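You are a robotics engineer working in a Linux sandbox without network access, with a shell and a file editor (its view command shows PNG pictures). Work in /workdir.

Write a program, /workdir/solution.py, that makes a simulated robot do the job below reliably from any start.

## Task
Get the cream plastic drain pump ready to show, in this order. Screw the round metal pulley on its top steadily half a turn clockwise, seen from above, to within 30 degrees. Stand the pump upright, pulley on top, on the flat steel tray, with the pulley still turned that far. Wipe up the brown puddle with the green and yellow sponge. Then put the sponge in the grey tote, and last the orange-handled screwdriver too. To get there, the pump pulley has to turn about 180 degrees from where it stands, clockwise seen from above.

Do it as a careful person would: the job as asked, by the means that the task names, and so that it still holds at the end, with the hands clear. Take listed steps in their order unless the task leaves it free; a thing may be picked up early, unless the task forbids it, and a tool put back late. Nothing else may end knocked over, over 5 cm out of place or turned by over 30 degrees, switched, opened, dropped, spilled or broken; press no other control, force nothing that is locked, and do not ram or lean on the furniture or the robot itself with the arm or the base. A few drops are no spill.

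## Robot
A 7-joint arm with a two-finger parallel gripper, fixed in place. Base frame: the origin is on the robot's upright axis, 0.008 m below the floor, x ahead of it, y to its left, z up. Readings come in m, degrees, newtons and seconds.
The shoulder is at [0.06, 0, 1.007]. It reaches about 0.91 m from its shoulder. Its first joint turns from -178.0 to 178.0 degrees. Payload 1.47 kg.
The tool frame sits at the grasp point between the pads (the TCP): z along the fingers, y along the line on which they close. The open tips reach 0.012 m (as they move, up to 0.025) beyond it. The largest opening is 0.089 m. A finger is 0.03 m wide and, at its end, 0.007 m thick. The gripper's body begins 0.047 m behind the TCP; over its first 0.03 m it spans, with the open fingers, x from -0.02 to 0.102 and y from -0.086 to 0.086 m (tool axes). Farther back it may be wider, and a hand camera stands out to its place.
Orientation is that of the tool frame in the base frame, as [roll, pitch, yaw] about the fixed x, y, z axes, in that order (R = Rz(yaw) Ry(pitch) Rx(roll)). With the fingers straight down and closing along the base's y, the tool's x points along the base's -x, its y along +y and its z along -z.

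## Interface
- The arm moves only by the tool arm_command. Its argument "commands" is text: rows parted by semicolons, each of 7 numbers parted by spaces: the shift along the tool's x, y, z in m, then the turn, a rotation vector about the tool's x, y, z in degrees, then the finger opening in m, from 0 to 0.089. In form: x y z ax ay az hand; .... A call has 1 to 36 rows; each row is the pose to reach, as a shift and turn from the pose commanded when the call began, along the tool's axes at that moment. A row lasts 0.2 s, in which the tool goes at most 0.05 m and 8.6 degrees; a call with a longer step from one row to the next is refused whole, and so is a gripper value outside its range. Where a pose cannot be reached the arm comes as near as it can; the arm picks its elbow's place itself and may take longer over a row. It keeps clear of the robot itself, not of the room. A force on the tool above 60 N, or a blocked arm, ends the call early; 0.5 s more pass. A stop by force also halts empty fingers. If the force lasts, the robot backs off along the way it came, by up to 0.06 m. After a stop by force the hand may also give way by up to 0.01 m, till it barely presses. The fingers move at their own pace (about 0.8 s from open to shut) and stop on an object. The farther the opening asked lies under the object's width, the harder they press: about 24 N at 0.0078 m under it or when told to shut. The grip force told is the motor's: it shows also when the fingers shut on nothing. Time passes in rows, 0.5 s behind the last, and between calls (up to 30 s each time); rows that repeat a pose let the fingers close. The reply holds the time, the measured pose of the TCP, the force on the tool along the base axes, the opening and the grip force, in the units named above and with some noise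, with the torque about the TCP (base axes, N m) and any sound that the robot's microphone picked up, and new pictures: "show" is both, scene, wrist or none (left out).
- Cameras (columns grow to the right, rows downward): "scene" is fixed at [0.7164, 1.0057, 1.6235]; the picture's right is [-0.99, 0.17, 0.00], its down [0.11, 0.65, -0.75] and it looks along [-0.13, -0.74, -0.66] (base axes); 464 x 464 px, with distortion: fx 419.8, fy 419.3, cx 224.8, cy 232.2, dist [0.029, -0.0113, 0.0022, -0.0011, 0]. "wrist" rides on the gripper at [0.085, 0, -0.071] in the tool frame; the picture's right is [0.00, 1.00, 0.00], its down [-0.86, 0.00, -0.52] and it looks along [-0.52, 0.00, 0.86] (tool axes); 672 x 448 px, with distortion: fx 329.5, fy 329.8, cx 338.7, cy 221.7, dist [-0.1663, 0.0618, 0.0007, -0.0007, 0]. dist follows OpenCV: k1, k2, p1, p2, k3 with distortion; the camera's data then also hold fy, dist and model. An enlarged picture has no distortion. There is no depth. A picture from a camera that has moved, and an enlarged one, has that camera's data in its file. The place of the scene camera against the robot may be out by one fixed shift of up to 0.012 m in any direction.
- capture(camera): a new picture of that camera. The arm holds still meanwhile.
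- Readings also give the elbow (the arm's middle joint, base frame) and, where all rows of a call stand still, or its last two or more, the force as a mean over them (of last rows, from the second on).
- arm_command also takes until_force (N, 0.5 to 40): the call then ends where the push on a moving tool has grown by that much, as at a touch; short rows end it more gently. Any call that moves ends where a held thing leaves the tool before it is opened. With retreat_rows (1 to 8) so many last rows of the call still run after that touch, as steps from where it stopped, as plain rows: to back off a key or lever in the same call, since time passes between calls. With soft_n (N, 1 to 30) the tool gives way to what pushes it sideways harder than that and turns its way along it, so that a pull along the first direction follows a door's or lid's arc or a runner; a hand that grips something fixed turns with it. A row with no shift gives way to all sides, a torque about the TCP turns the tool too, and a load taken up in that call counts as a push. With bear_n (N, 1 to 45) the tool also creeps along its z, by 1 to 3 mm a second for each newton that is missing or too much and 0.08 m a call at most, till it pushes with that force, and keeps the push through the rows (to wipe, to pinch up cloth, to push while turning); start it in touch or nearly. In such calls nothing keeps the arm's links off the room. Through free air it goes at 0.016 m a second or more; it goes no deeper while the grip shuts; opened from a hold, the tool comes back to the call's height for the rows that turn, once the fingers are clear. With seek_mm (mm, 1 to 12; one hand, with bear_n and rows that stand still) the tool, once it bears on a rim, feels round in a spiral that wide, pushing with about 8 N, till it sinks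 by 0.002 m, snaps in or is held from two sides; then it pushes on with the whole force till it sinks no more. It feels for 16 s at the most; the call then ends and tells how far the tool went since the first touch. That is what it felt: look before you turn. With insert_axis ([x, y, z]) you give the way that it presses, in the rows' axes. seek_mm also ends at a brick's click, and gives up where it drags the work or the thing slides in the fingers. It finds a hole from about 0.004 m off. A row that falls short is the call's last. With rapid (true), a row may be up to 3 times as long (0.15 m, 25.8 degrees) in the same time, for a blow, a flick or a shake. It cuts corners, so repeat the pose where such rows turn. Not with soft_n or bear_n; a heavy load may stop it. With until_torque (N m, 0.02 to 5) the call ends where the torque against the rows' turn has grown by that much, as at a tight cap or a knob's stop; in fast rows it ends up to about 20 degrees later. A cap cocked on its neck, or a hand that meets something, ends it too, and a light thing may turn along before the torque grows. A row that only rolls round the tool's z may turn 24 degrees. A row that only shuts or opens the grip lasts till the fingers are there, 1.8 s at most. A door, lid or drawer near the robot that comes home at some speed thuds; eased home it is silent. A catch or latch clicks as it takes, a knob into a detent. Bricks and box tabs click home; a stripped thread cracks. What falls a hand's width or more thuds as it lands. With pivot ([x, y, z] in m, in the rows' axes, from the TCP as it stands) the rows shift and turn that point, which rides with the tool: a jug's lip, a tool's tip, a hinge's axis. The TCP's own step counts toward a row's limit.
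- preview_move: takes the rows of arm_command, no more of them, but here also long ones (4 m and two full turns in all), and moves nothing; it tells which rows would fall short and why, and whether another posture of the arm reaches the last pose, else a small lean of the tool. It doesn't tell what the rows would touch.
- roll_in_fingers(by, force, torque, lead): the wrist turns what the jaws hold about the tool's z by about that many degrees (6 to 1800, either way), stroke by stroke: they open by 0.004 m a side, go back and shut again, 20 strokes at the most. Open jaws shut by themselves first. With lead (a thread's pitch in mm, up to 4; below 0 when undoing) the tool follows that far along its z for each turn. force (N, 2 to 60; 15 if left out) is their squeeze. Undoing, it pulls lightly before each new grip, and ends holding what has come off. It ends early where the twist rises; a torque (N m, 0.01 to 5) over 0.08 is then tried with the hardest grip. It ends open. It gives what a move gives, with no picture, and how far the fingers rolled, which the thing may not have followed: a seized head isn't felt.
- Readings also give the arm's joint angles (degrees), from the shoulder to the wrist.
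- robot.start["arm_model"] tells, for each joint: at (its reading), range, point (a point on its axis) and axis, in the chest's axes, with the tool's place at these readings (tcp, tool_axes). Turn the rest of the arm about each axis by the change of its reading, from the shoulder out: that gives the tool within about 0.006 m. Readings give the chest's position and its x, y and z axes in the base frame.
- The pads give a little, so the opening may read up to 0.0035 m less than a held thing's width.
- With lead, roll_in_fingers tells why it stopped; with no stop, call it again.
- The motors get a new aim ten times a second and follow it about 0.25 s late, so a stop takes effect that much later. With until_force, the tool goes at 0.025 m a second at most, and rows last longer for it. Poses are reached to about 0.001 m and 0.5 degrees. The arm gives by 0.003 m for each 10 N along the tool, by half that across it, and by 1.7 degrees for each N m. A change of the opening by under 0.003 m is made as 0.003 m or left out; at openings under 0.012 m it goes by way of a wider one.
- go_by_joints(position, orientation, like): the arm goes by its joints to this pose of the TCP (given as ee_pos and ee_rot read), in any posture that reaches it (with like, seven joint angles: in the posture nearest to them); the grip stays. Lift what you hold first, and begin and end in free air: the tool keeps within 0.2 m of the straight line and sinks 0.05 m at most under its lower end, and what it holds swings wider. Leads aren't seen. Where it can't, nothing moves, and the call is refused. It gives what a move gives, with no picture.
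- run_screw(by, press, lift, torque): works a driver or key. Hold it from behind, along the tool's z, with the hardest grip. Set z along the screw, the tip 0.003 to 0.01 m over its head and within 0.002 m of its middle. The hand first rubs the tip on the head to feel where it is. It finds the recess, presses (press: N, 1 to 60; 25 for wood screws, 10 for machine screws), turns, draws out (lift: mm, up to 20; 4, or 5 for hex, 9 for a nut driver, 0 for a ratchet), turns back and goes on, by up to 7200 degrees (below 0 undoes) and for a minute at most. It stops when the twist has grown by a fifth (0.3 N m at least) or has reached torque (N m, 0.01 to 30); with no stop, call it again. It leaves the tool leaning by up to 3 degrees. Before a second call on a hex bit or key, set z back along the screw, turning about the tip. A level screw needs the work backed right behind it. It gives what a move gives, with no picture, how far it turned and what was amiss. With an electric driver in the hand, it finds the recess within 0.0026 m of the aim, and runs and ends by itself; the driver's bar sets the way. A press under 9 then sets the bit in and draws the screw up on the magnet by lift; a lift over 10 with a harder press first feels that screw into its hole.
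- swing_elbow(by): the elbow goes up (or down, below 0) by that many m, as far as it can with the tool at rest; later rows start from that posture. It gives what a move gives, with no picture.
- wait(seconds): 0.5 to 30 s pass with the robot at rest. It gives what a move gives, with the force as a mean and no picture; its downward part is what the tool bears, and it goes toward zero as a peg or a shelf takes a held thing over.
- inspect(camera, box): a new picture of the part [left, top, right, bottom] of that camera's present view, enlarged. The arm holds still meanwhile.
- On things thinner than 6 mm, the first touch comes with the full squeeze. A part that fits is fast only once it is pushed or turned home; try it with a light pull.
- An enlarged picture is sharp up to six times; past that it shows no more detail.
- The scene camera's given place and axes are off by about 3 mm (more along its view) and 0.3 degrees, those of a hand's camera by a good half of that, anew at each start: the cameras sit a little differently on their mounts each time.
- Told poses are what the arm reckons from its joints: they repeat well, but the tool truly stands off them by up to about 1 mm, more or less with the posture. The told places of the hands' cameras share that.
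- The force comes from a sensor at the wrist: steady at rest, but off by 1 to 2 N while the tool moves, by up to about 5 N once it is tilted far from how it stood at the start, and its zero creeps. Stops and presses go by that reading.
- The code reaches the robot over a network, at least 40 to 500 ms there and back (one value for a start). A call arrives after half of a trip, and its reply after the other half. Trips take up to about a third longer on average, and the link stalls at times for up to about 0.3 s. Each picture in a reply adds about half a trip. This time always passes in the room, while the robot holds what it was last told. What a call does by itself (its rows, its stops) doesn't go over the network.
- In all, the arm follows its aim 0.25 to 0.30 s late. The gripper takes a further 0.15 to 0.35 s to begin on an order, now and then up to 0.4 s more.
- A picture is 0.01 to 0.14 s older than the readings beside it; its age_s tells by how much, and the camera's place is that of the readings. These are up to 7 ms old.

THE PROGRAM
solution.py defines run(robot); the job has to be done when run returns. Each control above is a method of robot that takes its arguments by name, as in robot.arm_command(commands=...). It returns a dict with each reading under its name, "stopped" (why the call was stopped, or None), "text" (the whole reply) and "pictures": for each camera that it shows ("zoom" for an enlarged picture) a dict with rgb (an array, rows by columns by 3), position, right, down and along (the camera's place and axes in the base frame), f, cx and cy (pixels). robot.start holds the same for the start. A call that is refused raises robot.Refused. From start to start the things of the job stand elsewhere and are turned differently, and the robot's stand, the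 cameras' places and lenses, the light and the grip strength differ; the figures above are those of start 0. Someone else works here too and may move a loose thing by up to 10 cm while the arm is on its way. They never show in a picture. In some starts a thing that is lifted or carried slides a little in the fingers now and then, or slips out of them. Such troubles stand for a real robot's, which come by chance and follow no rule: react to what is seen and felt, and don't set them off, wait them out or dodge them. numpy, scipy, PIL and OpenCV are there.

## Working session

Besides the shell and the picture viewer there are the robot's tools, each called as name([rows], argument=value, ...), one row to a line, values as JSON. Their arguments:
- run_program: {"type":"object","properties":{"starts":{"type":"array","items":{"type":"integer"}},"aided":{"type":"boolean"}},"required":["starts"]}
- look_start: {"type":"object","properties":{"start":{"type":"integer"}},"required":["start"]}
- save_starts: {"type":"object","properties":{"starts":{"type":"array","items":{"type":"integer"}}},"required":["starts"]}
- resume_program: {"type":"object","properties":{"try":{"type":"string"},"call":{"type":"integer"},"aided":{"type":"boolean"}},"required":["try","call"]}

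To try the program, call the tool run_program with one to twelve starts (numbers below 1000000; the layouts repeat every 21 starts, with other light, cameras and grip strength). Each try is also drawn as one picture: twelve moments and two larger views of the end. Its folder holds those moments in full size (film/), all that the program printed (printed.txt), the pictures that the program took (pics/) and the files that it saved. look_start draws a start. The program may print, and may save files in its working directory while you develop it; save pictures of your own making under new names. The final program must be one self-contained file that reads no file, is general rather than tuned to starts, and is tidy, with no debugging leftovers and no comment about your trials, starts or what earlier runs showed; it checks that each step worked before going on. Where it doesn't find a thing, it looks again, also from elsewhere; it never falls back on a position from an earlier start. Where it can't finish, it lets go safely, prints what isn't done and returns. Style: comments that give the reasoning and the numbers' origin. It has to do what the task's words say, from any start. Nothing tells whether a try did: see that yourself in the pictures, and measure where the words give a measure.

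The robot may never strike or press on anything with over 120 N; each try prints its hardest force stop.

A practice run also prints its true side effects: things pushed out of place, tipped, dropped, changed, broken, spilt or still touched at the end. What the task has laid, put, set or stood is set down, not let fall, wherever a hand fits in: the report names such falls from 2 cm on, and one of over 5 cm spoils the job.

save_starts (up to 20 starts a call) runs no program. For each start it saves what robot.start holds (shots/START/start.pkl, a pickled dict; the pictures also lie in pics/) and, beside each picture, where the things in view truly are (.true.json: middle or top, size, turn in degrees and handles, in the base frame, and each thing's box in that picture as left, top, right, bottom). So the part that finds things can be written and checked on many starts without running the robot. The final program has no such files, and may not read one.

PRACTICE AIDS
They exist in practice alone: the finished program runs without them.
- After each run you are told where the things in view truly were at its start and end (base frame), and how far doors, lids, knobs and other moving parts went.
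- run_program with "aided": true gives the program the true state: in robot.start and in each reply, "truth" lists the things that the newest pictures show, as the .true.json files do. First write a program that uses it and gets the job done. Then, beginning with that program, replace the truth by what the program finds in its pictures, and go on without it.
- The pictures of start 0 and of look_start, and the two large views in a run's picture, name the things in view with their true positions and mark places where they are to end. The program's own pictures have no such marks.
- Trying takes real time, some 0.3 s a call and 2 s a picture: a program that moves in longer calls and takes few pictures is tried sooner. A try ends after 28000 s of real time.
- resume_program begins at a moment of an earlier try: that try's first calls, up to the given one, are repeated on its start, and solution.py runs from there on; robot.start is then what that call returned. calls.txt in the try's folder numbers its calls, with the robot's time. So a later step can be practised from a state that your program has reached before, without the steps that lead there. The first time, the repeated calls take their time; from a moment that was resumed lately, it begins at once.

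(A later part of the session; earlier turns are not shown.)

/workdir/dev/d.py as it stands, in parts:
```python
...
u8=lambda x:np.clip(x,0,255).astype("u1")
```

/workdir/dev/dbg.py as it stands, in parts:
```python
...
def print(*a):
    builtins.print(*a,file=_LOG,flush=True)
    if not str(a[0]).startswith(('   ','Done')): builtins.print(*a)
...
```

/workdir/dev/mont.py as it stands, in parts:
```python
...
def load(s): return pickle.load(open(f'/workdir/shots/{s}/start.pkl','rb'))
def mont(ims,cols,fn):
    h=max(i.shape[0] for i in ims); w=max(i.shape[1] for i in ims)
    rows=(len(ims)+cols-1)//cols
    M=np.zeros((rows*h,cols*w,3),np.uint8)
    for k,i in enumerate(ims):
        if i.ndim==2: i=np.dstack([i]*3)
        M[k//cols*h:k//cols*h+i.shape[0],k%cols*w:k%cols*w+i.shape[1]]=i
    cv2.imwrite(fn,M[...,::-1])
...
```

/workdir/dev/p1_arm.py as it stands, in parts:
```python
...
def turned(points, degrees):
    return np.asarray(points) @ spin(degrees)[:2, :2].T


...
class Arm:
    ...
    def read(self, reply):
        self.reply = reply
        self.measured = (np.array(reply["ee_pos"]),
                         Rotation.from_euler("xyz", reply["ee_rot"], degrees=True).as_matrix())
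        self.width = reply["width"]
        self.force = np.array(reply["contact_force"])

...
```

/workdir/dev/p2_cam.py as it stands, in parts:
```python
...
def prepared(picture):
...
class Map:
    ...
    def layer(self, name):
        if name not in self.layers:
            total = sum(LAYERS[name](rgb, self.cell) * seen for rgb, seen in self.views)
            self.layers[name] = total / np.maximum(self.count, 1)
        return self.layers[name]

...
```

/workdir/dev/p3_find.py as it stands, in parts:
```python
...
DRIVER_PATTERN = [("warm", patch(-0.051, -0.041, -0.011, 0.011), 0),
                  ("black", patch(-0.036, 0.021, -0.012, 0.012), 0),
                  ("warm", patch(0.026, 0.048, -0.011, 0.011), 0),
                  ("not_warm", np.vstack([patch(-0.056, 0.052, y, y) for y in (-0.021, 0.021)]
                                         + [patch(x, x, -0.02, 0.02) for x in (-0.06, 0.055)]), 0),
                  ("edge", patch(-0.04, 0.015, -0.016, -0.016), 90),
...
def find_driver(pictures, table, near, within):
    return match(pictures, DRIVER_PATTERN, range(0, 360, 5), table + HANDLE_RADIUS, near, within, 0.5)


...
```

```bash
cd /workdir && cat dev/p5_job.py dev/dbg.py
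```

```text
# ---------------------------------------------------------------- the job
TRAVEL = 0.2
TOUCH = 3.5


class Unfinished(Exception):
    pass


class Job:
    def __init__(self, robot):
        self.robot = robot
        self.arm = Arm(robot)
        self.table = None
        self.where = {}
        self.holding = None
        self.turn = 0.0
        self.marks = None

    # ---- getting about and looking

    def rise(self):
        arm = self.arm
        if arm.position[2] < self.table + TRAVEL - 0.005:
            return arm.line(drawn_in(at(arm.position, self.table + TRAVEL), arm.axes), step=0.025)
        return None

    def travel(self, position, axes, step=0.04):
        return self.rise() or self.arm.arc(position, axes, step)

    def picture(self):
        reply = self.robot.capture(camera="wrist")
        log_shot(self, reply)  #DBG
        return prepared(reply["pictures"]["wrist"])

    def view(self, xy, height, aside=0.0):
        turn = bearing(xy) + np.degrees(aside / radius(xy))
        for lean in range(35, 56):
            axes = hand(turn, lean)
            position = polar(turn, radius(xy) - height / 4 - (lean - 35) * 0.005, self.table + height)
            if stretch(position, axes) <= EASY_STRETCH - 0.01:
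                break
        self.arm.opening = self.arm.opening if self.holding else OPEN
        self.travel(position, axes)
        return self.picture()

    def survey(self, names):
        for turns, distance in ((range(-90, 91, 30), 0.47), (range(135, -136, -30), 0.56)):
            pictures = []
            for turn in turns:
                self.arm.arc(polar(turn, distance, SHOULDER[2] + 0.25), hand(turn, 42))
                pictures.append(self.picture())
            if self.table is None:
                self.table = table_height(pictures)
            found = {name: FINDERS[name](pictures, self.table, SHOULDER[:2], 1.05) for name in names}
            self.where.update({name: thing for name, thing in found.items() if thing})
            [log_found(self, n, f) for n, f in found.items()]  #DBG
            names = [name for name in names if not found[name]]
            if not names:
                return
        raise Unfinished("I cannot find the " + " or the ".join(names))

    def locate(self, name, within=0.13):
        height = dict(pulley=0.25, tray=0.25, tote=0.45).get(name, TRAVEL)
        sides = dict(tray=(-0.07, 0.07), tote=(-0.07, 0.07)).get(name, (0.0,))
        for attempt in range(3):
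            near = self.where[name].xy
            found = FINDERS[name]([self.view(near, height, aside) for aside in sides], self.table, near, within)
            log_found(self, name, found)  #DBG
            if found:
                self.where[name] = found
                if np.linalg.norm(found.xy - near) < 0.03:
                    return found
                continue
            pictures = [self.view(near, 0.42, aside) for aside in (-0.15, 0.15)]
            found = FINDERS[name](pictures, self.table, near, 0.3)
            log_found(self, name, found)  #DBG
            if found and attempt == 0:
                self.where[name] = found
            else:
                self.survey([name])
        raise Unfinished(f"I cannot make out the {name} from close by")

    def blocks(self, *names):
        table, blocks = self.table, []
        for name in names:
            thing = self.where[name]
            if name == "pulley":
                blocks += [Block(thing.xy, 0, ORIGIN, table + 0.095, 0.125),
                           Block(thing.xy, 0, ORIGIN, table + PULLEY_TOP + TRAY_FLOOR, 0.045)]
            elif name == "screwdriver":
                blocks += [Block(thing.xy, thing.yaw, np.array([0.038, 0.0]), table + 0.032, 0.017),
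                           Block(thing.xy + 0.1 * heading(thing.yaw), thing.yaw, np.array([0.05, 0.004]), table + 0.02)]
            else:
                half, top = dict(tray=(TRAY_HALF, TRAY_RIM), tote=(TOTE_HALF, TOTE_RIM),
                                 sponge=(SPONGE_HALF, SPONGE_HEIGHT + TOTE_FLOOR))[name]
                blocks.append(Block(thing.xy, thing.yaw, half, table + top))
        return blocks

    # ---- taking and leaving things

    def approach(self, pick, name, slack=0.005):
        arm = self.arm
        position, axes = pick.pose()
        over = drawn_in(position + 0.045 * (UP - axes[:, 2]), axes)
        arm.opening = OPEN
        self.travel(at(over, max(over[2], self.table + TRAVEL)), axes)
        if arm.line(over, axes):
            return False
        before = self.where[name]
        found = FINDERS[name]([self.picture()], pick.floor, before.xy, 0.03)
        log_found(self, name, found)  #DBG
        if not found:
            return False
        self.where[name] = found
        if np.linalg.norm(found.xy - before.xy) > 0.012 or (name != "pulley" and abs(wrap(found.yaw - before.yaw, 180)) > 8):
            return False
        arm.opening = pick.grip.opening
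        if arm.line(position + 0.4 * (over - position), step=0.012):
            return False
        if arm.line(position, step=0.004, until_force=TOUCH + 1):
            if np.linalg.norm(arm.position - position) > 0.006:
                return False
            arm.line(arm.position + 0.002 * UP)
        return True

    def grasp(self, grip, name):
        arm = self.arm
        arm.fingers(grip.width if name == "sponge" else 0.0)
        self.holding = name
        if self.holds() and abs(arm.width - grip.width) < 0.007:
            return True
        self.release(grip.opening)
        return False

    def holds(self):
        arm = self.arm
        if self.holding and not (arm.width > 0.003 and arm.reply["finger_force"] > 2):
            print(f"The {self.holding} has left the fingers.")
            self.holding = None
        return self.holding is not None

    def release(self, opening):
        arm = self.arm
        arm.fingers(opening)
        self.holding = None
        arm.line(drawn_in(arm.position + 0.025 * (UP - arm.axes[:, 2]), arm.axes, HARD_STRETCH), step=0.012)

    def lost(self, name):
        if self.holds():
            return False
        self.where[name] = replace(self.where[name], xy=self.arm.position[:2])
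        return True

    # ---- the steps

    def get_bearings(self):
        arm = self.arm
        turn = bearing(arm.position)
        arm.unfold(polar(turn, 0.47, SHOULDER[2] + 0.25), hand(turn, 42))
        self.survey(list(FINDERS))
        for _ in range(3):
            tray = self.locate("tray")
            arm.opening = 0.02
            floor = at(tray.xy, self.table + TRAY_FLOOR + tip_reach(arm.opening))
            axes = hand(bearing(floor))
            floor = drawn_in(floor, axes)
            self.travel(at(floor, self.table + TRAVEL), axes)
            arm.line(floor + 0.025 * UP, step=0.03)
            touched = arm.line(floor - 0.015 * UP, step=0.003, until_force=TOUCH)
            error = arm.measured[0][2] - floor[2]
            print('   touch', error, self.table + error)  #DBG
            self.rise()
            if touched and abs(error) < 0.012:
                self.table += error
                return
        raise Unfinished("the tray is not where the camera puts it")

    def pulley_grip(self, lean):
        return Grip(lean, 0.014, 2 * PULLEY_RADIUS, PULLEY_TOP - 0.008, 0.08)

    def pump_floor(self):
        return self.table + TRAY_FLOOR * inside(self.where["pulley"].xy, self.where["tray"], TRAY_HALF)

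    def read_body(self):
        self.locate("pulley")
        picture = self.view(self.where["pulley"].xy, 0.25)
        marks = bolt_marks(picture, self.where["pulley"].xy, self.pump_floor())
        crept = 0.0 if self.marks is None else body_turn(self.marks, marks)
        self.turn += crept or 0.0
        self.marks = marks
        print('   TURN', self.turn, log_truth('pump pulley', 'now'), log_truth('drain pump', 'yaw'))  #DBG

    def stroke_plan(self, xy, degrees):
        least = int(np.ceil(abs(degrees) / 60))
        for count, lean in product(range(least, 3 * least + 1), range(45, 66, 5)):
            ends = bearing(xy) + np.array([0.5, -0.5]) * degrees / count
            grip = self.pulley_grip(lean)
            if all(stretch(*grip.pose(xy, self.pump_floor(), yaw)) <= EASY_STRETCH for yaw in ends):
                return grip, count, ends
        raise Unfinished("the pulley is out of reach")

    def turn_pulley(self):
        arm = self.arm
        for _ in range(7):
            self.read_body()
            rest = 180 - self.turn
            if abs(rest) < 10:
                return
            xy, floor = self.where["pulley"].xy, self.pump_floor()
            grip, count, (begin, end) = self.stroke_plan(xy, rest)

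            def sweep(a, b, step, press=0.0):
                return [grip.pose(xy, floor - press, yaw) for yaw in np.linspace(a, b, int(abs(b - a) / step) + 2)]

            if not self.approach(Place(grip, xy, floor, begin), "pulley"):
                continue
            for stroke in range(count):
                if (stroke and arm.follow(sweep(end, begin, 6))) or not self.grasp(grip, "pulley"):
                    break
                stopped = arm.follow(sweep(begin, end, 3, press=0.0007))
                self.turn += wrap(begin - angle_of(arm.measured[1][:, 0]))
                arm.fingers(grip.opening)
                print('   TURN', self.turn, log_truth('pump pulley', 'now', arm.reply), log_truth('drain pump', 'yaw', arm.reply))  #DBG
                if stopped:
                    break
            self.release(grip.opening)
        raise Unfinished(f"the pulley has turned by about {self.turn:.0f} degrees only")

    def pump_on_tray(self):
        return inside(self.where["pulley"].xy, self.where["tray"], np.array([0.05, 0.009]))

    def stand_pump(self):
        arm = self.arm
        for _ in range(7):
            tray, pulley = self.locate("tray"), self.locate("pulley")
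            if self.pump_on_tray():
                return self.turn_pulley()
            grip, yaw = self.stroke_plan(pulley.xy, 1)[0], bearing(pulley.xy)
            if not self.approach(Place(grip, pulley.xy, self.pump_floor(), yaw), "pulley"):
                continue
            empty = arm.weigh()
            if not self.grasp(grip, "pulley"):
                continue
            goal = grip.pose(tray.xy, self.table + TRAY_FLOOR, yaw)[0]
            over = goal + 0.024 * UP
            stopped = arm.line(at(arm.position, over[2]), step=0.008) or arm.line(over, step=0.015)
            if self.lost("pulley"):
                self.release(OPEN)
                continue
            arm.line(at(arm.position if stopped else goal, goal[2] - 0.01), step=0.003, until_force=TOUCH - 0.5)
            for _ in range(12):
                if not self.holds() or arm.weigh() > empty - 1.5:
                    break
                arm.line(arm.position - 0.001 * UP)
            self.release(grip.opening)
        raise Unfinished("the pump does not stand in the middle of the tray")

    def take_sponge(self):
        for _ in range(5):
            if self.holding == "sponge":
                return
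            sponge = self.locate("sponge")
            floor = self.table + TRAY_FLOOR * inside(sponge.xy, self.where["tray"], TRAY_HALF)
            pick = sponge_pick(sponge, floor, self.blocks("pulley", "tray", "tote", "screwdriver"))
            if not pick:
                raise Unfinished("the sponge is out of reach")
            print('   PICK', pick.grip.lean, pick.grip.bank, wrap(pick.yaw - bearing(pick.xy)))  #DBG
            if self.approach(pick, "sponge") and self.grasp(pick.grip, "sponge"):
                self.grip = replace(pick.grip, bank=0.0)
                self.arm.line(drawn_in(self.arm.position + 0.05 * UP, self.arm.axes), step=0.015)
                self.lost("sponge")
        if self.holding != "sponge":
            raise Unfinished("I cannot get hold of the sponge")

    def wipe_once(self, points):
        arm, grip = self.arm, self.grip
        plan = wipe_lanes(points, grip, self.table, self.blocks("pulley", "tray", "tote", "screwdriver"))
        if not plan:
            raise Unfinished("the sponge cannot get at the puddle")
        yaw, lanes = plan
        print('   WIPE', wrap(yaw - bearing(lanes[0][0])), np.round(lanes, 3).tolist())  #DBG
        path = [xy for k, lane in enumerate(lanes) for xy in lane[::(-1) ** k]]
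        path += path[-2::-1]
        down, axes = grip.pose(path[0], self.table, yaw)
        if self.travel(at(down, self.table + TRAVEL), axes, 0.03) or arm.line(down + 0.025 * UP, step=0.025):
            return
        arm.line(down - 0.005 * UP, step=0.003, until_force=TOUCH)
        for _ in range(3):
            if not self.holds():
                return
            free = arm.force[2]
            break
        level = max(arm.position[2] - 0.003, down[2] - 0.005)
        for xy in path:
            if arm.line(at(grip.pose(xy, self.table, yaw)[0], level), step=0.012):
                return

    def wipe_puddle(self):
        puddle = self.locate("puddle")
        self.locate("screwdriver")
        self.bare_spot = (puddle.xy + self.where["sponge"].xy) / 2
        points = puddle.points
        for _ in range(7):
            self.take_sponge()
            self.wipe_once(points)
            if self.lost("sponge"):
                self.release(OPEN)
                continue
            picture = self.view(polar(bearing(puddle.xy), radius(puddle.xy) - 0.13, 0)[:2], TRAVEL + 0.03)
            if self.lost("sponge"):
                continue
            points = stain_left(picture, puddle, self.table)
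            print('   LEFT', len(points), len(puddle.points))  #DBG
            if len(points) < 0.005 * len(puddle.points):
                return
        raise Unfinished("some of the puddle is left")

    def in_tote(self, name):
        return inside(self.where[name].xy, self.where["tote"], TOTE_INSIDE)

    def set_down(self, place, name):
        arm = self.arm
        position, axes = place.pose()
        stopped = (self.travel(at(position, self.table + TRAVEL), axes, 0.03)
                   or arm.line(position + 0.004 * UP, step=0.005, until_force=TOUCH + 1))
        if self.lost(name):
            return
        if not stopped:
            arm.line(position - 0.004 * UP, step=0.002, until_force=TOUCH - 0.5)
        if arm.position[2] - position[2] < 0.025:
            self.release(place.grip.opening)
            self.where[name] = replace(self.where[name], xy=place.xy)
        self.rise()

    def stow_sponge(self):
        for _ in range(6):
            tote = self.locate("tote")
            if self.holding is None or self.lost("sponge"):
                self.locate("sponge")
                if self.in_tote("sponge"):
                    return
                self.take_sponge()
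            places = tote_places(self.grip, tote, self.table)
            if not places:
                raise Unfinished("the tote is out of reach")
            later = [p for p in tote_places(driver_grip(0.0, 0.032, 1, 30, 0), tote, self.table)]
            place = sponge_place(places, later, self.table)
            print('   PLACE', place.xy, wrap(place.yaw - bearing(place.xy)), place.gap)  #DBG
            self.set_down(place, "sponge")
        raise Unfinished("the sponge is not in the tote")

    def stow_driver(self):
        for _ in range(8):
            driver = self.locate("screwdriver")
            if self.in_tote("screwdriver"):
                return
            tote, blocks = self.where["tote"], self.blocks("pulley", "tray", "tote")

            @lru_cache(maxsize=None)
            def place_for(along, sense, lean):
                places = tote_places(driver_grip(along, 0.032, sense, lean, 0), tote, self.table, self.blocks("sponge"))
                return cheapest([(abs(wrap(p.yaw - bearing(p.xy))) / 2e4 - p.gap, p) for p in places])

            def carry_plan(lying, limit=HARD_STRETCH):
                options = []
                for pick, along, sense in driver_picks(lying, self.table, blocks, HANDLE_HOLDS, range(-15, 16, 5), 0.008, limit):
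                    place = place_for(along, sense, pick.grip.lean)
                    if place and place.gap > 0.005:
                        cost = (pick.grip.lean / 1e4 - along / 4 - 2 * pick.grip.depth
                                - min(place.gap, AMPLE) - min(pick.gap, 0.01))
                        options.append((cost, (pick, replace(place, grip=replace(pick.grip, bank=0.0)))))
                return cheapest(options)

            plan = carry_plan(driver)
            if plan:
                pick, place = plan
                print('   PICK', pick.grip.lean, pick.grip.bank, pick.grip.depth, wrap(pick.yaw - bearing(pick.xy)), 'PLACE', place.xy, wrap(place.yaw - bearing(place.xy)), place.gap)  #DBG
                if self.approach(pick, "screwdriver") and self.grasp(pick.grip, "screwdriver"):
                    self.set_down(place, "screwdriver")
            else:
                self.draw_driver(driver, blocks, lambda lying: carry_plan(lying, HARD_STRETCH - 0.02))
        raise Unfinished("the screwdriver is not in the tote")

    def draw_driver(self, driver, blocks, will_do):
        arm = self.arm
        options = [(abs(along) / 50 + pick.grip.lean / 1e5 - min(pick.grip.depth, 0.012), (pick, along))
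                   for pick, along, _ in driver_picks(driver, self.table, blocks, HANDLE_HOLDS + OTHER_HOLDS,
                                                      range(-55, 56, 5), -0.006)]
        if not options:
            raise Unfinished("the screwdriver is out of reach")
        pick, along = cheapest(options)
        grip, way = pick.grip, self.bare_spot - driver.xy
        moves = sorted(product(np.linspace(0, 1, 9), range(-120, 121, 15)),
                       key=lambda move: move[0] * np.linalg.norm(way) + abs(move[1]) / 600)
        for share, turn in moves:
            steps = np.linspace(0, 1, int(max(share * np.linalg.norm(way) / 0.012, abs(turn) / 4)) + 2)
            path = [Place(grip, driver.xy + k * share * way + along * heading(driver.yaw + k * turn),
                          self.table + 0.005, pick.yaw + k * turn) for k in steps]
            lying = Found(driver.xy + share * way, driver.yaw + turn, 1.0)
            if (all(stretch(*p.pose()) <= HARD_STRETCH and abs(wrap(p.yaw - bearing(p.xy))) <= 150 for p in path)
                    and all(clearance(p.cloud(), blocks) > 0.005 for p in path[2:]) and will_do(lying)):
                break
        else:
            raise Unfinished("I find no way to take the screwdriver to the tote")
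        print('   DRAW', along, grip.lean, grip.bank, grip.depth, wrap(pick.yaw - bearing(pick.xy)), share * np.linalg.norm(way), turn)  #DBG
        if self.approach(pick, "screwdriver") and self.grasp(grip, "screwdriver"):
            arm.follow([p.pose() for p in path])
            if not self.lost("screwdriver"):
                arm.line(arm.position - 0.005 * UP, step=0.002, until_force=TOUCH)
                self.where["screwdriver"] = lying
            self.release(grip.opening)

    def let_go(self):
        arm = self.arm
        if self.holding:
            arm.line(at(arm.position, self.table), step=0.005, until_force=TOUCH + 1)
            self.release(min(OPEN, arm.width + 0.03))
        if self.table is not None:
            self.rise()


def sponge_place(places, later, table):
    def sample(items):
        items = sorted(items, key=lambda p: -p.gap)
        items = [p for p in items if p.gap >= min(AMPLE, 0.4 * items[0].gap)]
        return items[::len(items) // 250 + 1]

    if not later:
        return max(places, key=lambda p: p.gap)
    later = sample(later)
    clouds, gaps = np.array([p.cloud() for p in later]), np.array([p.gap for p in later])
    options = []
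    for place in sample(places):
        block = Block(place.xy, place.yaw, SPONGE_HALF, table + TOTE_FLOOR + SPONGE_HEIGHT)
        room = np.minimum(gaps, clearance(clouds, [block]) + 0.005).max()
        options.append((abs(wrap(place.yaw - bearing(place.xy))) / 2e4 - min(place.gap, room), place))
    return cheapest(options)


def run(robot):
    job = Job(robot)
    steps = [("find the things", job.get_bearings), ("turn the pulley", job.turn_pulley),
             ("stand the pump on the tray", job.stand_pump), ("wipe up the puddle", job.wipe_puddle),
             ("put the sponge in the tote", job.stow_sponge), ("put the screwdriver in the tote", job.stow_driver)]
    for index, (name, step) in enumerate(steps):
        try:
            step()
        except (Unfinished, robot.Refused) as reason:
            print(f"Stopped: {reason}. Not done: " + "; ".join(name for name, _ in steps[index:]) + ".")
            job.let_go()
            return
        print(f"Done: {name}.")


# ---- development logging
import pickle, builtins, traceback
SHOTS=[]; TRUTH={}
_LOG=open('log.txt','w')
def print(*a):
    builtins.print(*a,file=_LOG,flush=True)
    if not str(a[0]).startswith(('   ','Done')): builtins.print(*a)
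def tr(r):
    T={}
    for t in r.get('truth') or []: T.setdefault(t['name'],{}).update(t)
    return T
def log_shot(job,r):
    T=tr(r); TRUTH.update(T); a=job.arm
    SHOTS.append(dict(pic=r['pictures']['wrist'],tag=[f.name for f in traceback.extract_stack() if f.filename.endswith('solution.py')][1:-2],p=a.measured[0],R=a.measured[1],w=a.width,truth=T,table=job.table,holding=job.holding,where={n:(f.xy,f.yaw) for n,f in job.where.items()},found=[]))
def log_found(job,name,f):
    t=TRUTH.get(dict(pulley='pump pulley',tray='steel tray inside',tote='sale box',screwdriver='cross screwdriver',sponge='sponge').get(name),{})
    SHOTS[-1]['found'].append((name,f and (f.xy,f.yaw,f.score)))
    print('   FOUND #%d'%(len(SHOTS)-1),name,f and (np.round(f.xy,4).tolist(),round(f.yaw),round(f.score,2),'' if f.half is None else np.round(f.half,3).tolist()),'true',t.get('handles',t.get('top',t.get('centre'))),t.get('yaw'))
def log_truth(n,k,r=None): return (tr(r) if r else TRUTH).get(n,{}).get(k)
_run=run
def run(robot):
    try: _run(robot)
    finally: pickle.dump(SHOTS,open('shots.pkl','wb'))
```

```bash
cd /workdir && ls runs/009_start0 && grep -n -E "Done|FOUND|PICK|WIPE|LEFT|left the|Stopped|touch" runs/009_start0/log.txt | cut -c1-220 | head -70; wc -l runs/009_start0/log.txt
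```

```text
calls.txt
film
film.png
log.txt
pics
printed.txt
shots.pkl
solution.py
9:   FOUND #6 pulley ([0.8309, 0.1353], 1, 0.45, '') true [[0.834, 0.139, 0.894]] None
10:   FOUND #6 tray ([0.6172, 0.028], 92, 0.7, '') true [0.618, 0.031, 0.77] -177.0
11:   FOUND #6 tote ([0.7535, -0.3139], 8, 0.51, '') true [0.758, -0.312, 0.772] -172.0
12:   FOUND #6 screwdriver ([0.6113, 0.498], 72, 0.7, '') true [[0.608, 0.494, 0.782]] 70.0
13:   FOUND #6 sponge ([0.5467, 0.3835], 13, 1.0, [0.047, 0.032]) true [0.545, 0.387, 0.784] None
14:   FOUND #6 puddle ([0.6963, 0.3068], 135, 1.0, [0.052, 0.047]) true None None
17:   FOUND #8 tray ([0.6176, 0.0283], 93, 0.69, '') true [0.618, 0.031, 0.77] -177.0
21:   touch -0.00029090833947020833 0.7677090916605299
23:Done: find the things.
25:   FOUND #9 pulley ([0.8324, 0.1367], 1, 0.45, '') true [[0.834, 0.139, 0.894]] None
30:   FOUND #11 pulley ([0.8339, 0.1364], -1, 0.54, '') true [[0.834, 0.139, 0.894]] None
51:   FOUND #12 pulley ([0.8325, 0.1359], 1, 0.56, '') true [[0.833, 0.138, 0.894]] None
55:Done: turn the pulley.
58:   FOUND #15 tray ([0.6182, 0.028], 93, 0.7, '') true [0.618, 0.031, 0.77] -177.0
60:   FOUND #16 pulley ([0.832, 0.1359], 0, 0.55, '') true [[0.833, 0.138, 0.894]] None
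63:   FOUND #17 pulley ([0.8325, 0.1354], 0, 0.5, '') true [[0.833, 0.138, 0.894]] None
77:   FOUND #19 tray ([0.618, 0.0297], 93, 0.44, '') true [0.619, 0.032, 0.77] -177.0
79:   FOUND #20 pulley None true [[0.619, 0.03, 0.896]] None
82:   FOUND #22 pulley ([0.619, 0.0272], 0, 0.56, '') true [[0.619, 0.03, 0.896]] None
84:   FOUND #23 pulley ([0.6191, 0.0274], 0, 0.58, '') true [[0.619, 0.03, 0.896]] None
86:   FOUND #24 pulley ([0.6191, 0.0272], 2, 0.56, '') true [[0.619, 0.03, 0.896]] None
90:Done: stand the pump on the tray.
92:   FOUND #26 puddle ([0.6936, 0.3096], 129, 1.0, [0.051, 0.045]) true None None
94:   FOUND #27 screwdriver ([0.6169, 0.4981], 71, 0.57, '') true [[0.608, 0.494, 0.782]] 70.0
96:   FOUND #28 sponge ([0.5458, 0.384], 14, 1.0, [0.048, 0.032]) true [0.545, 0.387, 0.784] None
97:   PICK 30 0 -24.287298362142366
100:   FOUND #29 sponge ([0.5452, 0.385], 14, 1.0, [0.047, 0.032]) true [0.545, 0.387, 0.784] None
105:   WIPE 4.210930444242081 [[[0.706, 0.262], [0.662, 0.351]], [[0.725, 0.271], [0.681, 0.36]]]
119:   LEFT 0 6581
120:Done: wipe up the puddle.
123:   FOUND #32 tote None true [0.758, -0.312, 0.828] -172.0
126:   FOUND #34 tote None true [0.758, -0.312, 0.772] -172.0
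134:   FOUND #41 tote ([0.7538, -0.3136], 8, 0.5, '') true [0.758, -0.312, 0.772] -172.0
137:   FOUND #43 tote None true [0.758, -0.312, 0.828] -172.0
140:   FOUND #45 tote None true [0.758, -0.312, 0.772] -172.0
148:   FOUND #52 tote ([0.7534, -0.3136], 8, 0.5, '') true [0.758, -0.312, 0.772] -172.0
151:   FOUND #54 tote None true [0.758, -0.312, 0.828] -172.0
154:   FOUND #56 tote None true [0.758, -0.312, 0.772] -172.0
162:   FOUND #63 tote ([0.7536, -0.3137], 8, 0.51, '') true [0.758, -0.312, 0.772] -172.0
163:Stopped: I cannot make out the tote from close by. Not done: put the sponge in the tote; put the screwdriver in the tote.
169 runs/009_start0/log.txt
```

```bash
cd /workdir && cat dev/d.py dev/mont.py; sed -n '/PICK/,$p' runs/009_start0/log.txt | cut -c1-210 | head -70
```

```text
import sys,pickle,glob,time; sys.path.insert(0,'/workdir/dev')
from mont import mont
for f in sorted(glob.glob('/workdir/dev/p[0-9]*.py')): exec(compile(open(f).read(),f,'exec'))
np.set_printoptions(precision=3,suppress=True,linewidth=200)
def data(s):
    S=pickle.load(open(f'/workdir/data/{s}.pkl','rb')); T={}
    for x in S:
        x['pic']=prepared(x['pic'])
        for k,v in x['truth'].items(): T.setdefault(k,{}).update(v)
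    return S,T,T['drain pump']['foot_top_z'][0]
ALL=sorted(int(f.split('/')[-1][:-4]) for f in glob.glob('/workdir/data/*.pkl'))
u8=lambda x:np.clip(x,0,255).astype("u1")
import pickle,sys,cv2,numpy as np
def load(s): return pickle.load(open(f'/workdir/shots/{s}/start.pkl','rb'))
def mont(ims,cols,fn):
    h=max(i.shape[0] for i in ims); w=max(i.shape[1] for i in ims)
    rows=(len(ims)+cols-1)//cols
    M=np.zeros((rows*h,cols*w,3),np.uint8)
    for k,i in enumerate(ims):
        if i.ndim==2: i=np.dstack([i]*3)
        M[k//cols*h:k//cols*h+i.shape[0],k%cols*w:k%cols*w+i.shape[1]]=i
    cv2.imwrite(fn,M[...,::-1])
if __name__=='__main__':
    for name,cam,rng,cols in [('s0','scene',range(0,12),4),('s1','scene',range(12,24),4),('w0','wrist',range(0,9),3),('w1','wrist',range(9,21),3)]:
        ims=[]
        for s in rng:
            im=load(s)['pictures'][cam]['rgb'].copy(); cv2.putText(im,str(s),(5,25),0,0.9,(255,0,0),2); ims.append(im)
        mont(ims,cols,f'/workdir/view/{name}.png')
   PICK 30 0 -24.287298362142366
   t=190.5 [0.5204 0.377  0.9677] err [ 1.3 -0.3 -0. ] 0.3 F [0.4, 0.4, -0.2] T [-0.02, 0.06, 0.01] w 0.0887 0.0 [-64, -40, 97, 115, 44, 37, 0]  
   t=192.2 [0.5198 0.378  0.888 ] err [ 0.7  0.7 -0.4] 0.3 F [0.1, 0.1, 0.2] T [0.01, 0.05, 0.01] w 0.0887 0.0 [-72, -42, 110, 118, 52, 26, -4]  
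   FOUND #29 sponge ([0.5452, 0.385], 14, 1.0, [0.047, 0.032]) true [0.545, 0.387, 0.784] None
   t=194.4 [0.5335 0.3812 0.8377] err [ 1.3  0.6 -0.3] 0.2 F [0.2, 0.1, 0.0] T [0.02, 0.04, 0.01] w 0.082 0.1 [-80, -46, 120, 116, 58, 21, -8]  
   t=197.1 [0.5414 0.3831 0.8044] err [ 0.5  0.3 -0. ] 0.2 F [0.1, 0.2, 0.0] T [0.01, 0.04, 0.01] w 0.082 0.0 [-86, -49, 126, 113, 62, 18, -11]  
   t=199.1 [0.5415 0.3836 0.8071] err [0.6 0.8 2.7] 0.5 F [-1.1, -0.7, 3.4] T [0.05, 0.04, 0.01] w 0.0467 5.4 [-86, -49, 126, 113, 62, 18, -11]  [('mean force', [-0.77, -0.44, 2.57])]
   t=200.7 [0.5419 0.383  0.8547] err [1.  0.2 0.3] 0.3 F [0.2, 0.0, 0.2] T [0.04, 0.05, 0.01] w 0.0465 4.8 [-80, -46, 118, 114, 56, 24, -7]  
   WIPE 4.210930444242081 [[[0.706, 0.262], [0.662, 0.351]], [[0.725, 0.271], [0.681, 0.36]]]
   t=202.7 [0.5412 0.3829 0.9679] err [0.3 0.1 0.2] 0.3 F [0.3, -0.2, -0.4] T [0.05, 0.04, 0.03] w 0.0465 4.4 [-70, -41, 101, 110, 44, 38, 0]  
   t=205.2 [0.7025 0.2589 0.9675] err [ 1.1 -0.5 -0.2] 0.3 F [0.4, -0.2, 0.0] T [0.03, 0.07, 0.01] w 0.0465 5.4 [-113, -40, 121, 92, 54, 43, -36]  
   t=207.3 [0.7021 0.2596 0.8291] err [ 0.7  0.2 -0.3] 0.3 F [0.5, 0.1, -0.5] T [0.04, 0.06, 0.02] w 0.0465 4.3 [-120, -49, 135, 96, 69, 29, -48]  
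   t=210.1 [0.7028 0.2597 0.809 ] err [1.4 0.3 0. ] 0.3 F [0.2, -0.2, 1.9] T [0.07, 0.11, 0.05] w 0.0467 5.4 [-121, -51, 137, 95, 71, 28, -50] stopped in row 10: the force on the tool changed by as much as was 
   t=211.1 [0.7026 0.2596 0.8078] err [1.2 0.2 1.8] 0.3 F [-0.2, -0.1, 3.2] T [0.07, 0.06, 0.04] w 0.0467 5.6 [-121, -51, 137, 95, 72, 28, -51]  
   t=213.7 [0.659  0.3474 0.8074] err [ 1.5 -1.   1.4] 0.7 F [1.1, -2.0, 2.7] T [0.04, 0.01, 0.03] w 0.0467 5.6 [-110, -53, 134, 95, 69, 26, -38]  
   t=214.9 [0.6761 0.3573 0.8069] err [-0.3 -0.5  0.9] 0.3 F [-1.7, -0.9, 3.7] T [0.03, 0.08, 0.01] w 0.0467 5.7 [-112, -56, 134, 90, 67, 28, -36]  
   t=217.4 [0.7204 0.2714 0.8075] err [0.1 2.7 1.5] 0.3 F [-0.8, 1.7, 2.7] T [0.04, 0.08, 0.01] w 0.0467 5.3 [-123, -54, 137, 89, 70, 30, -48]  
   t=220.1 [0.6786 0.3553 0.8075] err [ 2.2 -2.5  1.5] 0.5 F [1.1, -2.0, 2.7] T [0.03, 0.0, 0.02] w 0.0467 5.6 [-112, -56, 134, 90, 68, 28, -36]  
   t=221.2 [0.6596 0.3486 0.808 ] err [2.1 0.2 2. ] 0.5 F [2.1, 0.4, 2.7] T [0.05, 0.02, 0.02] w 0.0467 5.7 [-111, -52, 135, 95, 68, 25, -39]  
   t=223.8 [0.7013 0.262  0.8071] err [-0.1  2.6  1.1] 0.4 F [-0.7, 1.7, 3.4] T [0.11, 0.09, 0.03] w 0.0467 6.0 [-121, -51, 136, 95, 73, 28, -52]  
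   t=226.8 [0.7022 0.2594 0.9668] err [ 0.8  0.  -0.9] 0.1 F [0.3, 0.1, 0.1] T [0.0, 0.07, 0.01] w 0.0465 5.0 [-113, -40, 121, 92, 55, 43, -37]  
   t=229.3 [0.5253 0.2274 0.9977] err [ 0.2  0.1 -0. ] 0.2 F [0.1, -0.3, 0.1] T [0.06, 0.06, 0.04] w 0.0465 4.5 [-41, -25, 65, 135, 50, 28, -36]  
   LEFT 0 6581
Done: wipe up the puddle.
   t=234.4 [ 0.6238 -0.3213  1.2175] err [-0.2 -0.7 -0.2] 0.2 F [-0.1, -0.1, -0.2] T [0.05, 0.01, 0.0] w 0.0465 5.0 [-156, -23, 108, 76, 32, 63, -16]  
   t=237.0 [ 0.6722 -0.2132  1.2175] err [-0.9 -1.1 -0.2] 0.2 F [0.2, 0.7, 0.5] T [0.0, 0.12, -0.05] w 0.0465 4.6 [-146, -22, 110, 76, 29, 62, -15]  
   FOUND #32 tote None true [0.758, -0.312, 0.828] -172.0
   t=240.3 [ 0.5923 -0.3836  1.1877] err [-1.  -1.2 -0. ] 0.2 F [0.0, -0.1, 0.1] T [0.07, 0.06, 0.02] w 0.0465 4.2 [-161, -24, 108, 80, 33, 58, -18]  
   t=243.0 [ 0.6991 -0.1489  1.1875] err [-0.2 -0.6 -0.2] 0.2 F [0.4, 0.3, 0.0] T [0.03, 0.09, -0.01] w 0.0465 4.3 [-141, -22, 113, 81, 28, 56, -15]  
   FOUND #34 tote None true [0.758, -0.312, 0.772] -172.0
   t=250.3 [ 0.0599 -0.47    1.2564] err [-0.1  0.  -0.6] 0.2 F [-0.2, 0.1, 1.0] T [0.15, -0.01, 0.04] w 0.0465 4.3 [-129, -32, 26, 113, 26, 56, -18]  
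   t=252.9 [ 0.2941 -0.4076  1.257 ] err [-0.9 -0.6  0. ] 0.4 F [-0.6, 0.3, 0.7] T [0.08, 0.0, 0.05] w 0.0465 4.6 [-112, -36, 33, 112, 35, 59, -24]  
   t=255.5 [ 0.4664 -0.2361  1.256 ] err [-0.6 -1.1 -1. ] 0.3 F [0.3, 0.2, 0.1] T [0.07, 0.08, -0.02] w 0.0465 4.6 [-94, -42, 38, 112, 45, 65, -31]  
   t=258.2 [ 5.2930e-01 -4.0000e-04  1.2563e+00] err [-0.7 -0.4 -0.7] 0.2 F [0.3, 0.1, 0.1] T [0.04, 0.1, -0.01] w 0.0465 3.8 [-76, -48, 41, 110, 54, 72, -36]  
   t=262.2 [0.4684 0.2346 1.2568] err [ 1.4 -0.4 -0.2] 0.2 F [0.3, -0.1, -0.1] T [0.05, 0.07, 0.04] w 0.0465 4.5 [-20, -35, 32, 112, 33, 59, -23]  
   t=264.8 [0.296  0.4072 1.2565] err [ 1.   0.2 -0.5] 0.4 F [0.8, -0.4, 0.0] T [0.03, 0.11, 0.08] w 0.0465 4.8 [-1, -40, 37, 112, 43, 63, -29]  
   t=267.6 [0.0613 0.4701 1.2564] err [ 1.3  0.1 -0.6] 0.2 F [0.4, -0.1, 0.0] T [-0.02, 0.06, 0.03] w 0.0465 4.9 [27, -41, 38, 111, 44, 65, -30]  
   FOUND #41 tote ([0.7538, -0.3136], 8, 0.5, '') true [0.758, -0.312, 0.772] -172.0
   t=285.5 [ 0.6246 -0.3195  1.2176] err [ 0.3  1.  -0.1] 0.2 F [0.3, 0.2, -0.1] T [0.04, 0.07, -0.02] w 0.0465 4.2 [-43, 11, 16, 77, -5, 58, 3]  
   t=287.4 [ 0.6729 -0.2123  1.2173] err [-0.4 -0.4 -0.4] 0.4 F [0.4, 0.2, 0.0] T [0.03, 0.11, -0.02] w 0.0465 4.2 [-36, 11, 20, 77, -6, 58, 3]  
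   FOUND #43 tote None true [0.758, -0.312, 0.828] -172.0
   t=290.7 [ 0.5936 -0.3817  1.1866] err [-0.   0.5 -1.1] 0.3 F [-0.1, 0.5, 0.0] T [0.02, 0.02, -0.02] w 0.0465 3.9 [-45, 11, 11, 82, -3, 52, 2]  
   t=293.3 [ 0.6994 -0.1485  1.1868] err [-0.1 -0.4 -0.9] 0.2 F [0.2, 0.0, 0.1] T [0.06, 0.08, 0.01] w 0.0465 4.5 [-30, 11, 20, 82, -6, 52, 3]  
   FOUND #45 tote None true [0.758, -0.312, 0.772] -172.0
   t=301.2 [ 0.0602 -0.4688  1.2564] err [ 0.2  1.2 -0.6] 0.3 F [-0.4, 0.2, 0.7] T [0.1, -0.03, 0.06] w 0.0465 4.2 [-76, -28, -10, 114, -10, 52, 7]  
   t=304.1 [ 0.2953 -0.4061  1.2565] err [ 0.3  0.9 -0.5] 0.2 F [0.1, 0.4, 0.7] T [0.1, 0.06, -0.01] w 0.0465 4.5 [-59, -28, 0, 114, 0, 52, 0]  
   t=306.8 [ 0.4679 -0.2351  1.2564] err [ 0.9 -0.1 -0.6] 0.4 F [0.0, 0.2, 0.0] T [0.05, 0.04, 0.0] w 0.0465 4.3 [-44, -28, 10, 114, 8, 52, -6]  
   t=309.4 [ 5.3100e-01 -4.0000e-04  1.2567e+00] err [ 1.  -0.4 -0.3] 0.3 F [0.1, 0.1, 0.1] T [0.05, 0.06, 0.0] w 0.0465 4.7 [-28, -30, 19, 114, 18, 53, -12]  
   t=312.1 [0.4685 0.235  1.2557] err [ 1.5  0.  -1.3] 0.3 F [0.5, 0.6, 0.0] T [-0.04, 0.09, -0.03] w 0.0465 4.2 [-11, -32, 28, 113, 27, 56, -19]  
   t=314.7 [0.2972 0.4074 1.2556] err [ 2.2  0.4 -1.4] 0.3 F [0.8, 0.1, -0.4] T [0.02, 0.1, 0.06] w 0.0465 4.5 [4, -37, 35, 112, 38, 61, -26]  
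   t=317.4 [0.0621 0.4707 1.2557] err [ 2.1  0.7 -1.3] 0.3 F [0.6, -0.2, -0.1] T [0.0, 0.09, 0.06] w 0.0465 4.6 [28, -40, 38, 111, 43, 64, -29]  
   FOUND #52 tote ([0.7534, -0.3136], 8, 0.5, '') true [0.758, -0.312, 0.772] -172.0
   t=334.5 [ 0.6236 -0.32    1.2166] err [-0.3  0.4 -1.1] 0.2 F [0.0, 0.2, 0.2] T [0.05, 0.05, 0.0] w 0.0465 4.8 [-42, 11, 14, 78, -4, 57, 2]  
   t=337.1 [ 0.6728 -0.2132  1.2171] err [-0.2 -1.3 -0.6] 0.3 F [0.3, 0.3, 0.1] T [0.04, 0.08, -0.02] w 0.0465 4.2 [-35, 11, 18, 78, -5, 57, 3]  
   FOUND #54 tote None true [0.758, -0.312, 0.828] -172.0
   t=341.0 [ 0.5933 -0.3814  1.187 ] err [ 0.1  0.8 -0.7] 0.3 F [0.1, 0.4, 0.4] T [0.03, 0.06, -0.01] w 0.0465 4.7 [-44, 11, 9, 82, -3, 52, 2]  
   t=343.7 [ 0.6994 -0.1491  1.1866] err [ 0.3 -1.  -1.1] 0.5 F [-0.1, 0.3, -0.2] T [0.01, 0.02, -0.01] w 0.0465 4.4 [-28, 11, 18, 82, -6, 52, 3]  
   FOUND #56 tote None true [0.758, -0.312, 0.772] -172.0
   t=351.7 [ 0.0599 -0.4695  1.2563] err [-0.1  0.5 -0.7] 0.2 F [-0.4, 0.4, 0.9] T [0.1, -0.03, 0.06] w 0.0465 4.6 [-73, -28, -12, 114, -11, 52, 8]  
   t=355.1 [ 0.2939 -0.4071  1.2568] err [-1.1 -0.1 -0.2] 0.3 F [0.1, 0.5, 0.5] T [0.07, 0.06, -0.02] w 0.0465 4.5 [-57, -28, -2, 114, -2, 52, 1]  
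   t=357.7 [ 0.4658 -0.2346  1.2566] err [-1.2  0.4 -0.4] 0.3 F [0.0, 0.7, 0.2] T [0.01, 0.06, -0.03] w 0.0465 4.7 [-42, -28, 9, 114, 7, 52, -5]  
   t=360.6 [5.2990e-01 5.0000e-04 1.2562e+00] err [-0.1  0.5 -0.8] 0.2 F [-0.1, 0.0, 0.1] T [0.07, 0.06, 0.03] w 0.0465 4.1 [-26, -30, 18, 114, 16, 53, -12]  
   t=363.1 [0.4672 0.2351 1.2562] err [ 0.2  0.1 -0.8] 0.5 F [0.3, 0.0, -0.3] T [0.04, 0.05, 0.02] w 0.0465 4.3 [-10, -32, 27, 113, 26, 56, -18]  
   t=366.5 [0.2967 0.4071 1.256 ] err [ 1.7  0.1 -1. ] 0.4 F [0.3, 0.1, -0.3] T [0.0, 0.05, 0.01] w 0.0465 4.4 [6, -36, 34, 112, 36, 60, -25]  
   t=369.2 [0.0626 0.4715 1.2551] err [ 2.6  1.5 -1.9] 0.3 F [0.6, 0.0, -0.2] T [-0.01, 0.07, 0.04] w 0.0465 4.7 [28, -40, 38, 111, 43, 64, -30]  
   FOUND #63 tote ([0.7536, -0.3137], 8, 0.51, '') true [0.758, -0.312, 0.772] -172.0
Stopped: I cannot make out the tote from close by. Not done: put the sponge in the tote; put the screwdriver in the tote.
   t=386.3 [0.0619 0.4711 1.076 ] err [ 1.9  1.1 -1.3] 0.2 F [0.3, -0.8, 0.2] T [0.03, 0.03, 0.03] w 0.0465 4.5 [42, -38, 43, 140, 52, 34, -37]  
   t=394.4 [0.0618 0.4714 0.8968] err [ 1.8  1.4 -0.7] 0.2 F [0.2, -0.6, -0.2] T [0.03, 0.03, 0.01] w 0.0465 4.1 [20, -5, 79, 138, 129, -3, -118]  
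   t=401.6 [0.0624 0.472  0.7765] err [2.4 2.  8.8] 0.2 F [0.0, -0.2, 0.0] T [0.0, 0.01, 0.0] w 0.0465 4.2 [-41, -22, 136, 137, 158, 17, -143]  [('out of reach, approached as far as the arm can', "row 25 (row 2
```

```bash
cd /workdir && cat > dev/sh.py <<'E'
import sys,pickle,cv2,numpy as np
sys.path.insert(0,'/workdir/dev')
from mont import mont
S=pickle.load(open(f'/workdir/runs/{sys.argv[1]}/shots.pkl','rb'))
ims=[]
for k in map(int,sys.argv[2:]):
    im=S[k]['pic']['rgb'].copy(); cv2.putText(im,str(k),(5,25),0,0.9,(255,0,0),2); ims.append(im)
mont(ims,2 if len(ims)<=4 else 3,'/workdir/view/a.png')
E
python3 dev/sh.py 009_start0 20 27 30 31 32 33
```

```text
(no output)
```

View /workdir/view/a.png

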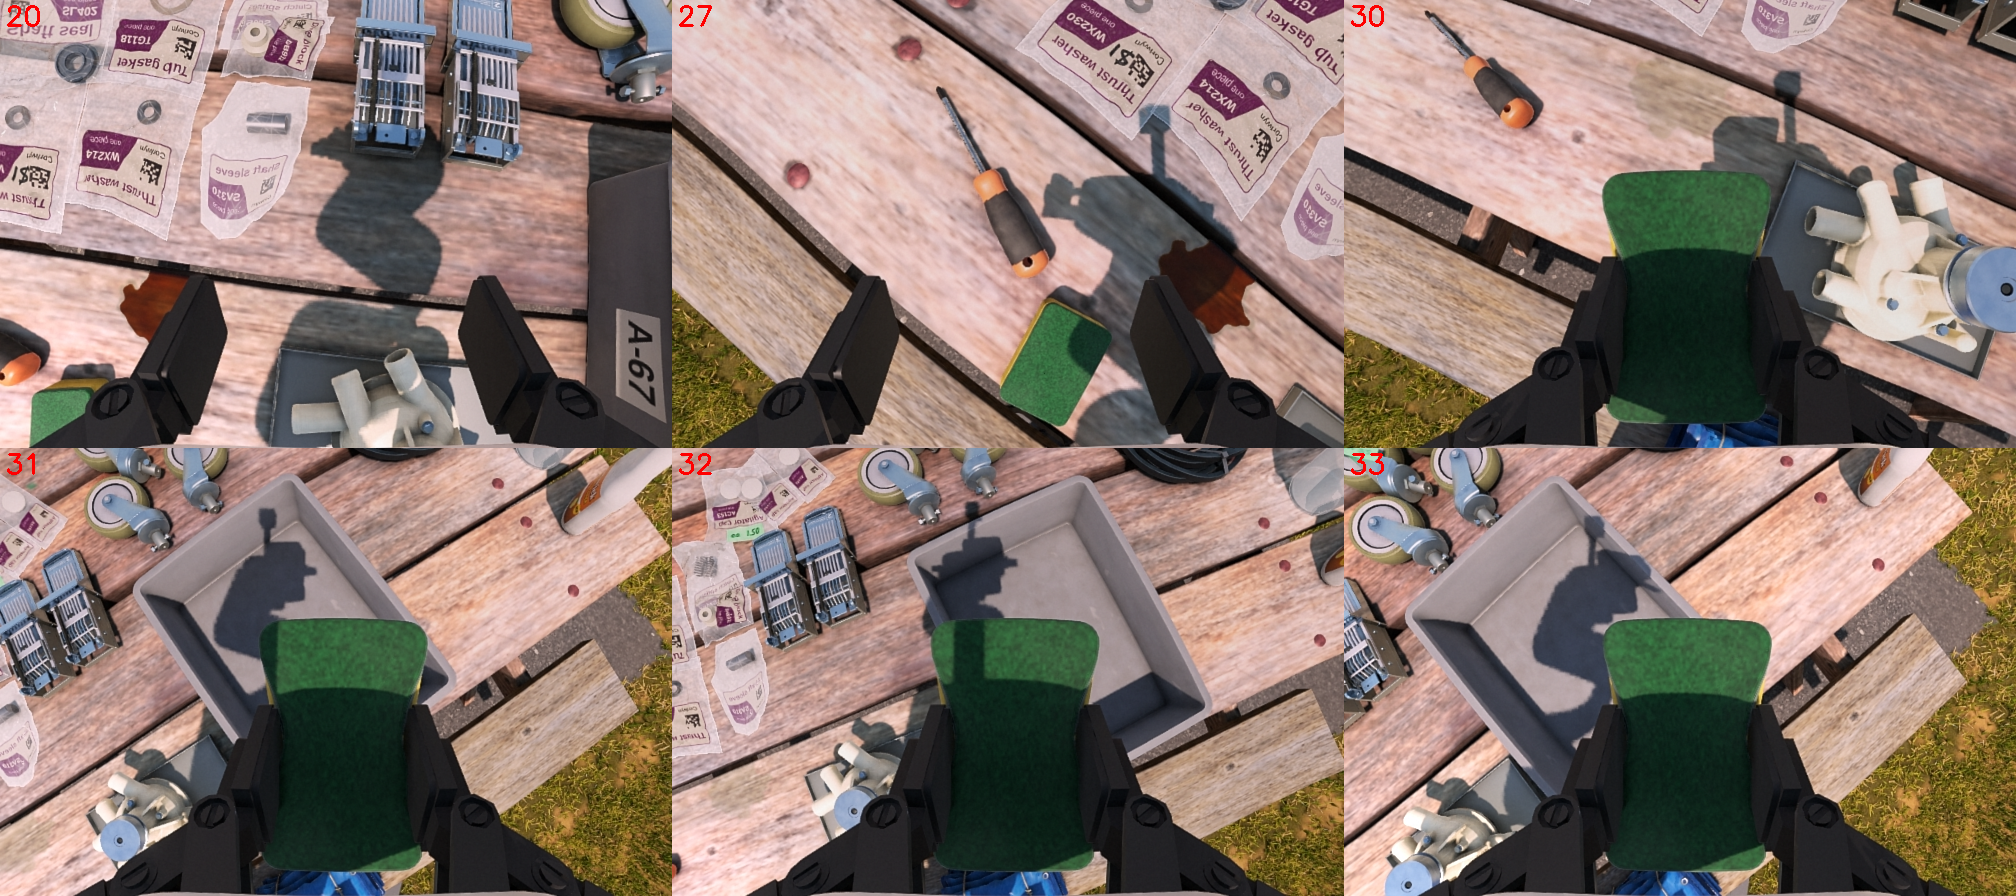

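```bash
cd /workdir && cat > dev/t1.py <<'E'
exec(open('/workdir/dev/d.py').read())
S=pickle.load(open('runs/009_start0/shots.pkl','rb'))
x=S[27]; p=prepared(x['pic']); table=x['table']
print(x['truth']['cross screwdriver'])
f=find_driver([p],table,np.array([0.611,0.498]),0.13); print(f)
m=Map([p],np.array([0.62,0.53]),0.12,table+0.016,0.0005)
rgb=u8(m.views[0][0]).copy()
for name,pts,_ in DRIVER_PATTERN:
    for q in turned(pts,f.yaw)+f.xy:
        i=np.round((q-m.xy[0,0])/m.cell).astype(int); cv2.circle(rgb,tuple(map(int,i)),0,(0,255,0),1)
mont([rgb,u8(255*m.layer('warm')),u8(255*m.layer('black'))],3,'view/a.png')
E
python3 dev/t1.py; cat dev/ev.py
```

```text
{'name': 'cross screwdriver', 'centre': [0.627, 0.547, 0.783], 'size': [0.204, 0.034, 0.031], 'yaw': 70.0, 'tilt': 0, 'foot_top_z': [0.768, 0.798], 'handles': [[0.608, 0.494, 0.782]]}
Found(xy=array([0.612, 0.499]), yaw=69.26952769174605, score=0.6924245357513428, points=None, half=None)
exec(open('dev/d.py').read())
LEAST=-1
def true(T,n):
    if n=='puddle': return (np.array(T['pump pulley']['pivot'])+spin(T['drain pump']['yaw'])@[.17,.13,0])[:2],None,1
    t=T[dict(pulley='pump pulley',tray='steel tray inside',tote='sale box',screwdriver='cross screwdriver',sponge='sponge')[n]]
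    c=np.array(t.get('top',t.get('centre')))[:2]
    if n=='sponge': k=np.array(t['corners']); return c,angle_of(k[2]-k[1]) if np.linalg.norm((k[2]-k[1])[:2])>.075 else angle_of(k[1]-k[0]),180
    if n=='screwdriver': return c-.05*heading(t['yaw']),t['yaw'],360
    return c,(t['yaw']+90*(n=='tray') if 'yaw' in t else None),180
def rep(f,T,n):
    if f is None: return 'NONE'
    c,y,per=true(T,n); e=turned(f.xy-c,-(y if n in('screwdriver','tray') else bearing(c)))*1000
    return '%s %.2f(%d,%d%s)'%(n[:3],f.score,round(e[0]),round(e[1]),'' if y is None else ';%d'%round(wrap(f.yaw-y,per)))
if __name__=='__main__':
  for s in ([int(a) for a in sys.argv[1:]] or ALL):
    S,T,tab=data(s); P={x['tag']:x['pic'] for x in S}; P['screwdriver']=P['driver']
    fan=[x['pic'] for x in S if x['tag']=='fan']; t0=time.time()
    z=table_height(fan); t1=time.time()
    print(s,'dz %.0f'%(1000*(z-tab)),*[rep(f(fan,z,np.array([.45,0]),1.0),T,n) for n,f in FINDERS.items()],'%.0f+%.0fs'%(t1-t0,time.time()-t1))
    print('        ',*[rep(f([P[n]],tab,true(T,n)[0]+.02,.14),T,n) for n,f in FINDERS.items()],flush=True)
```

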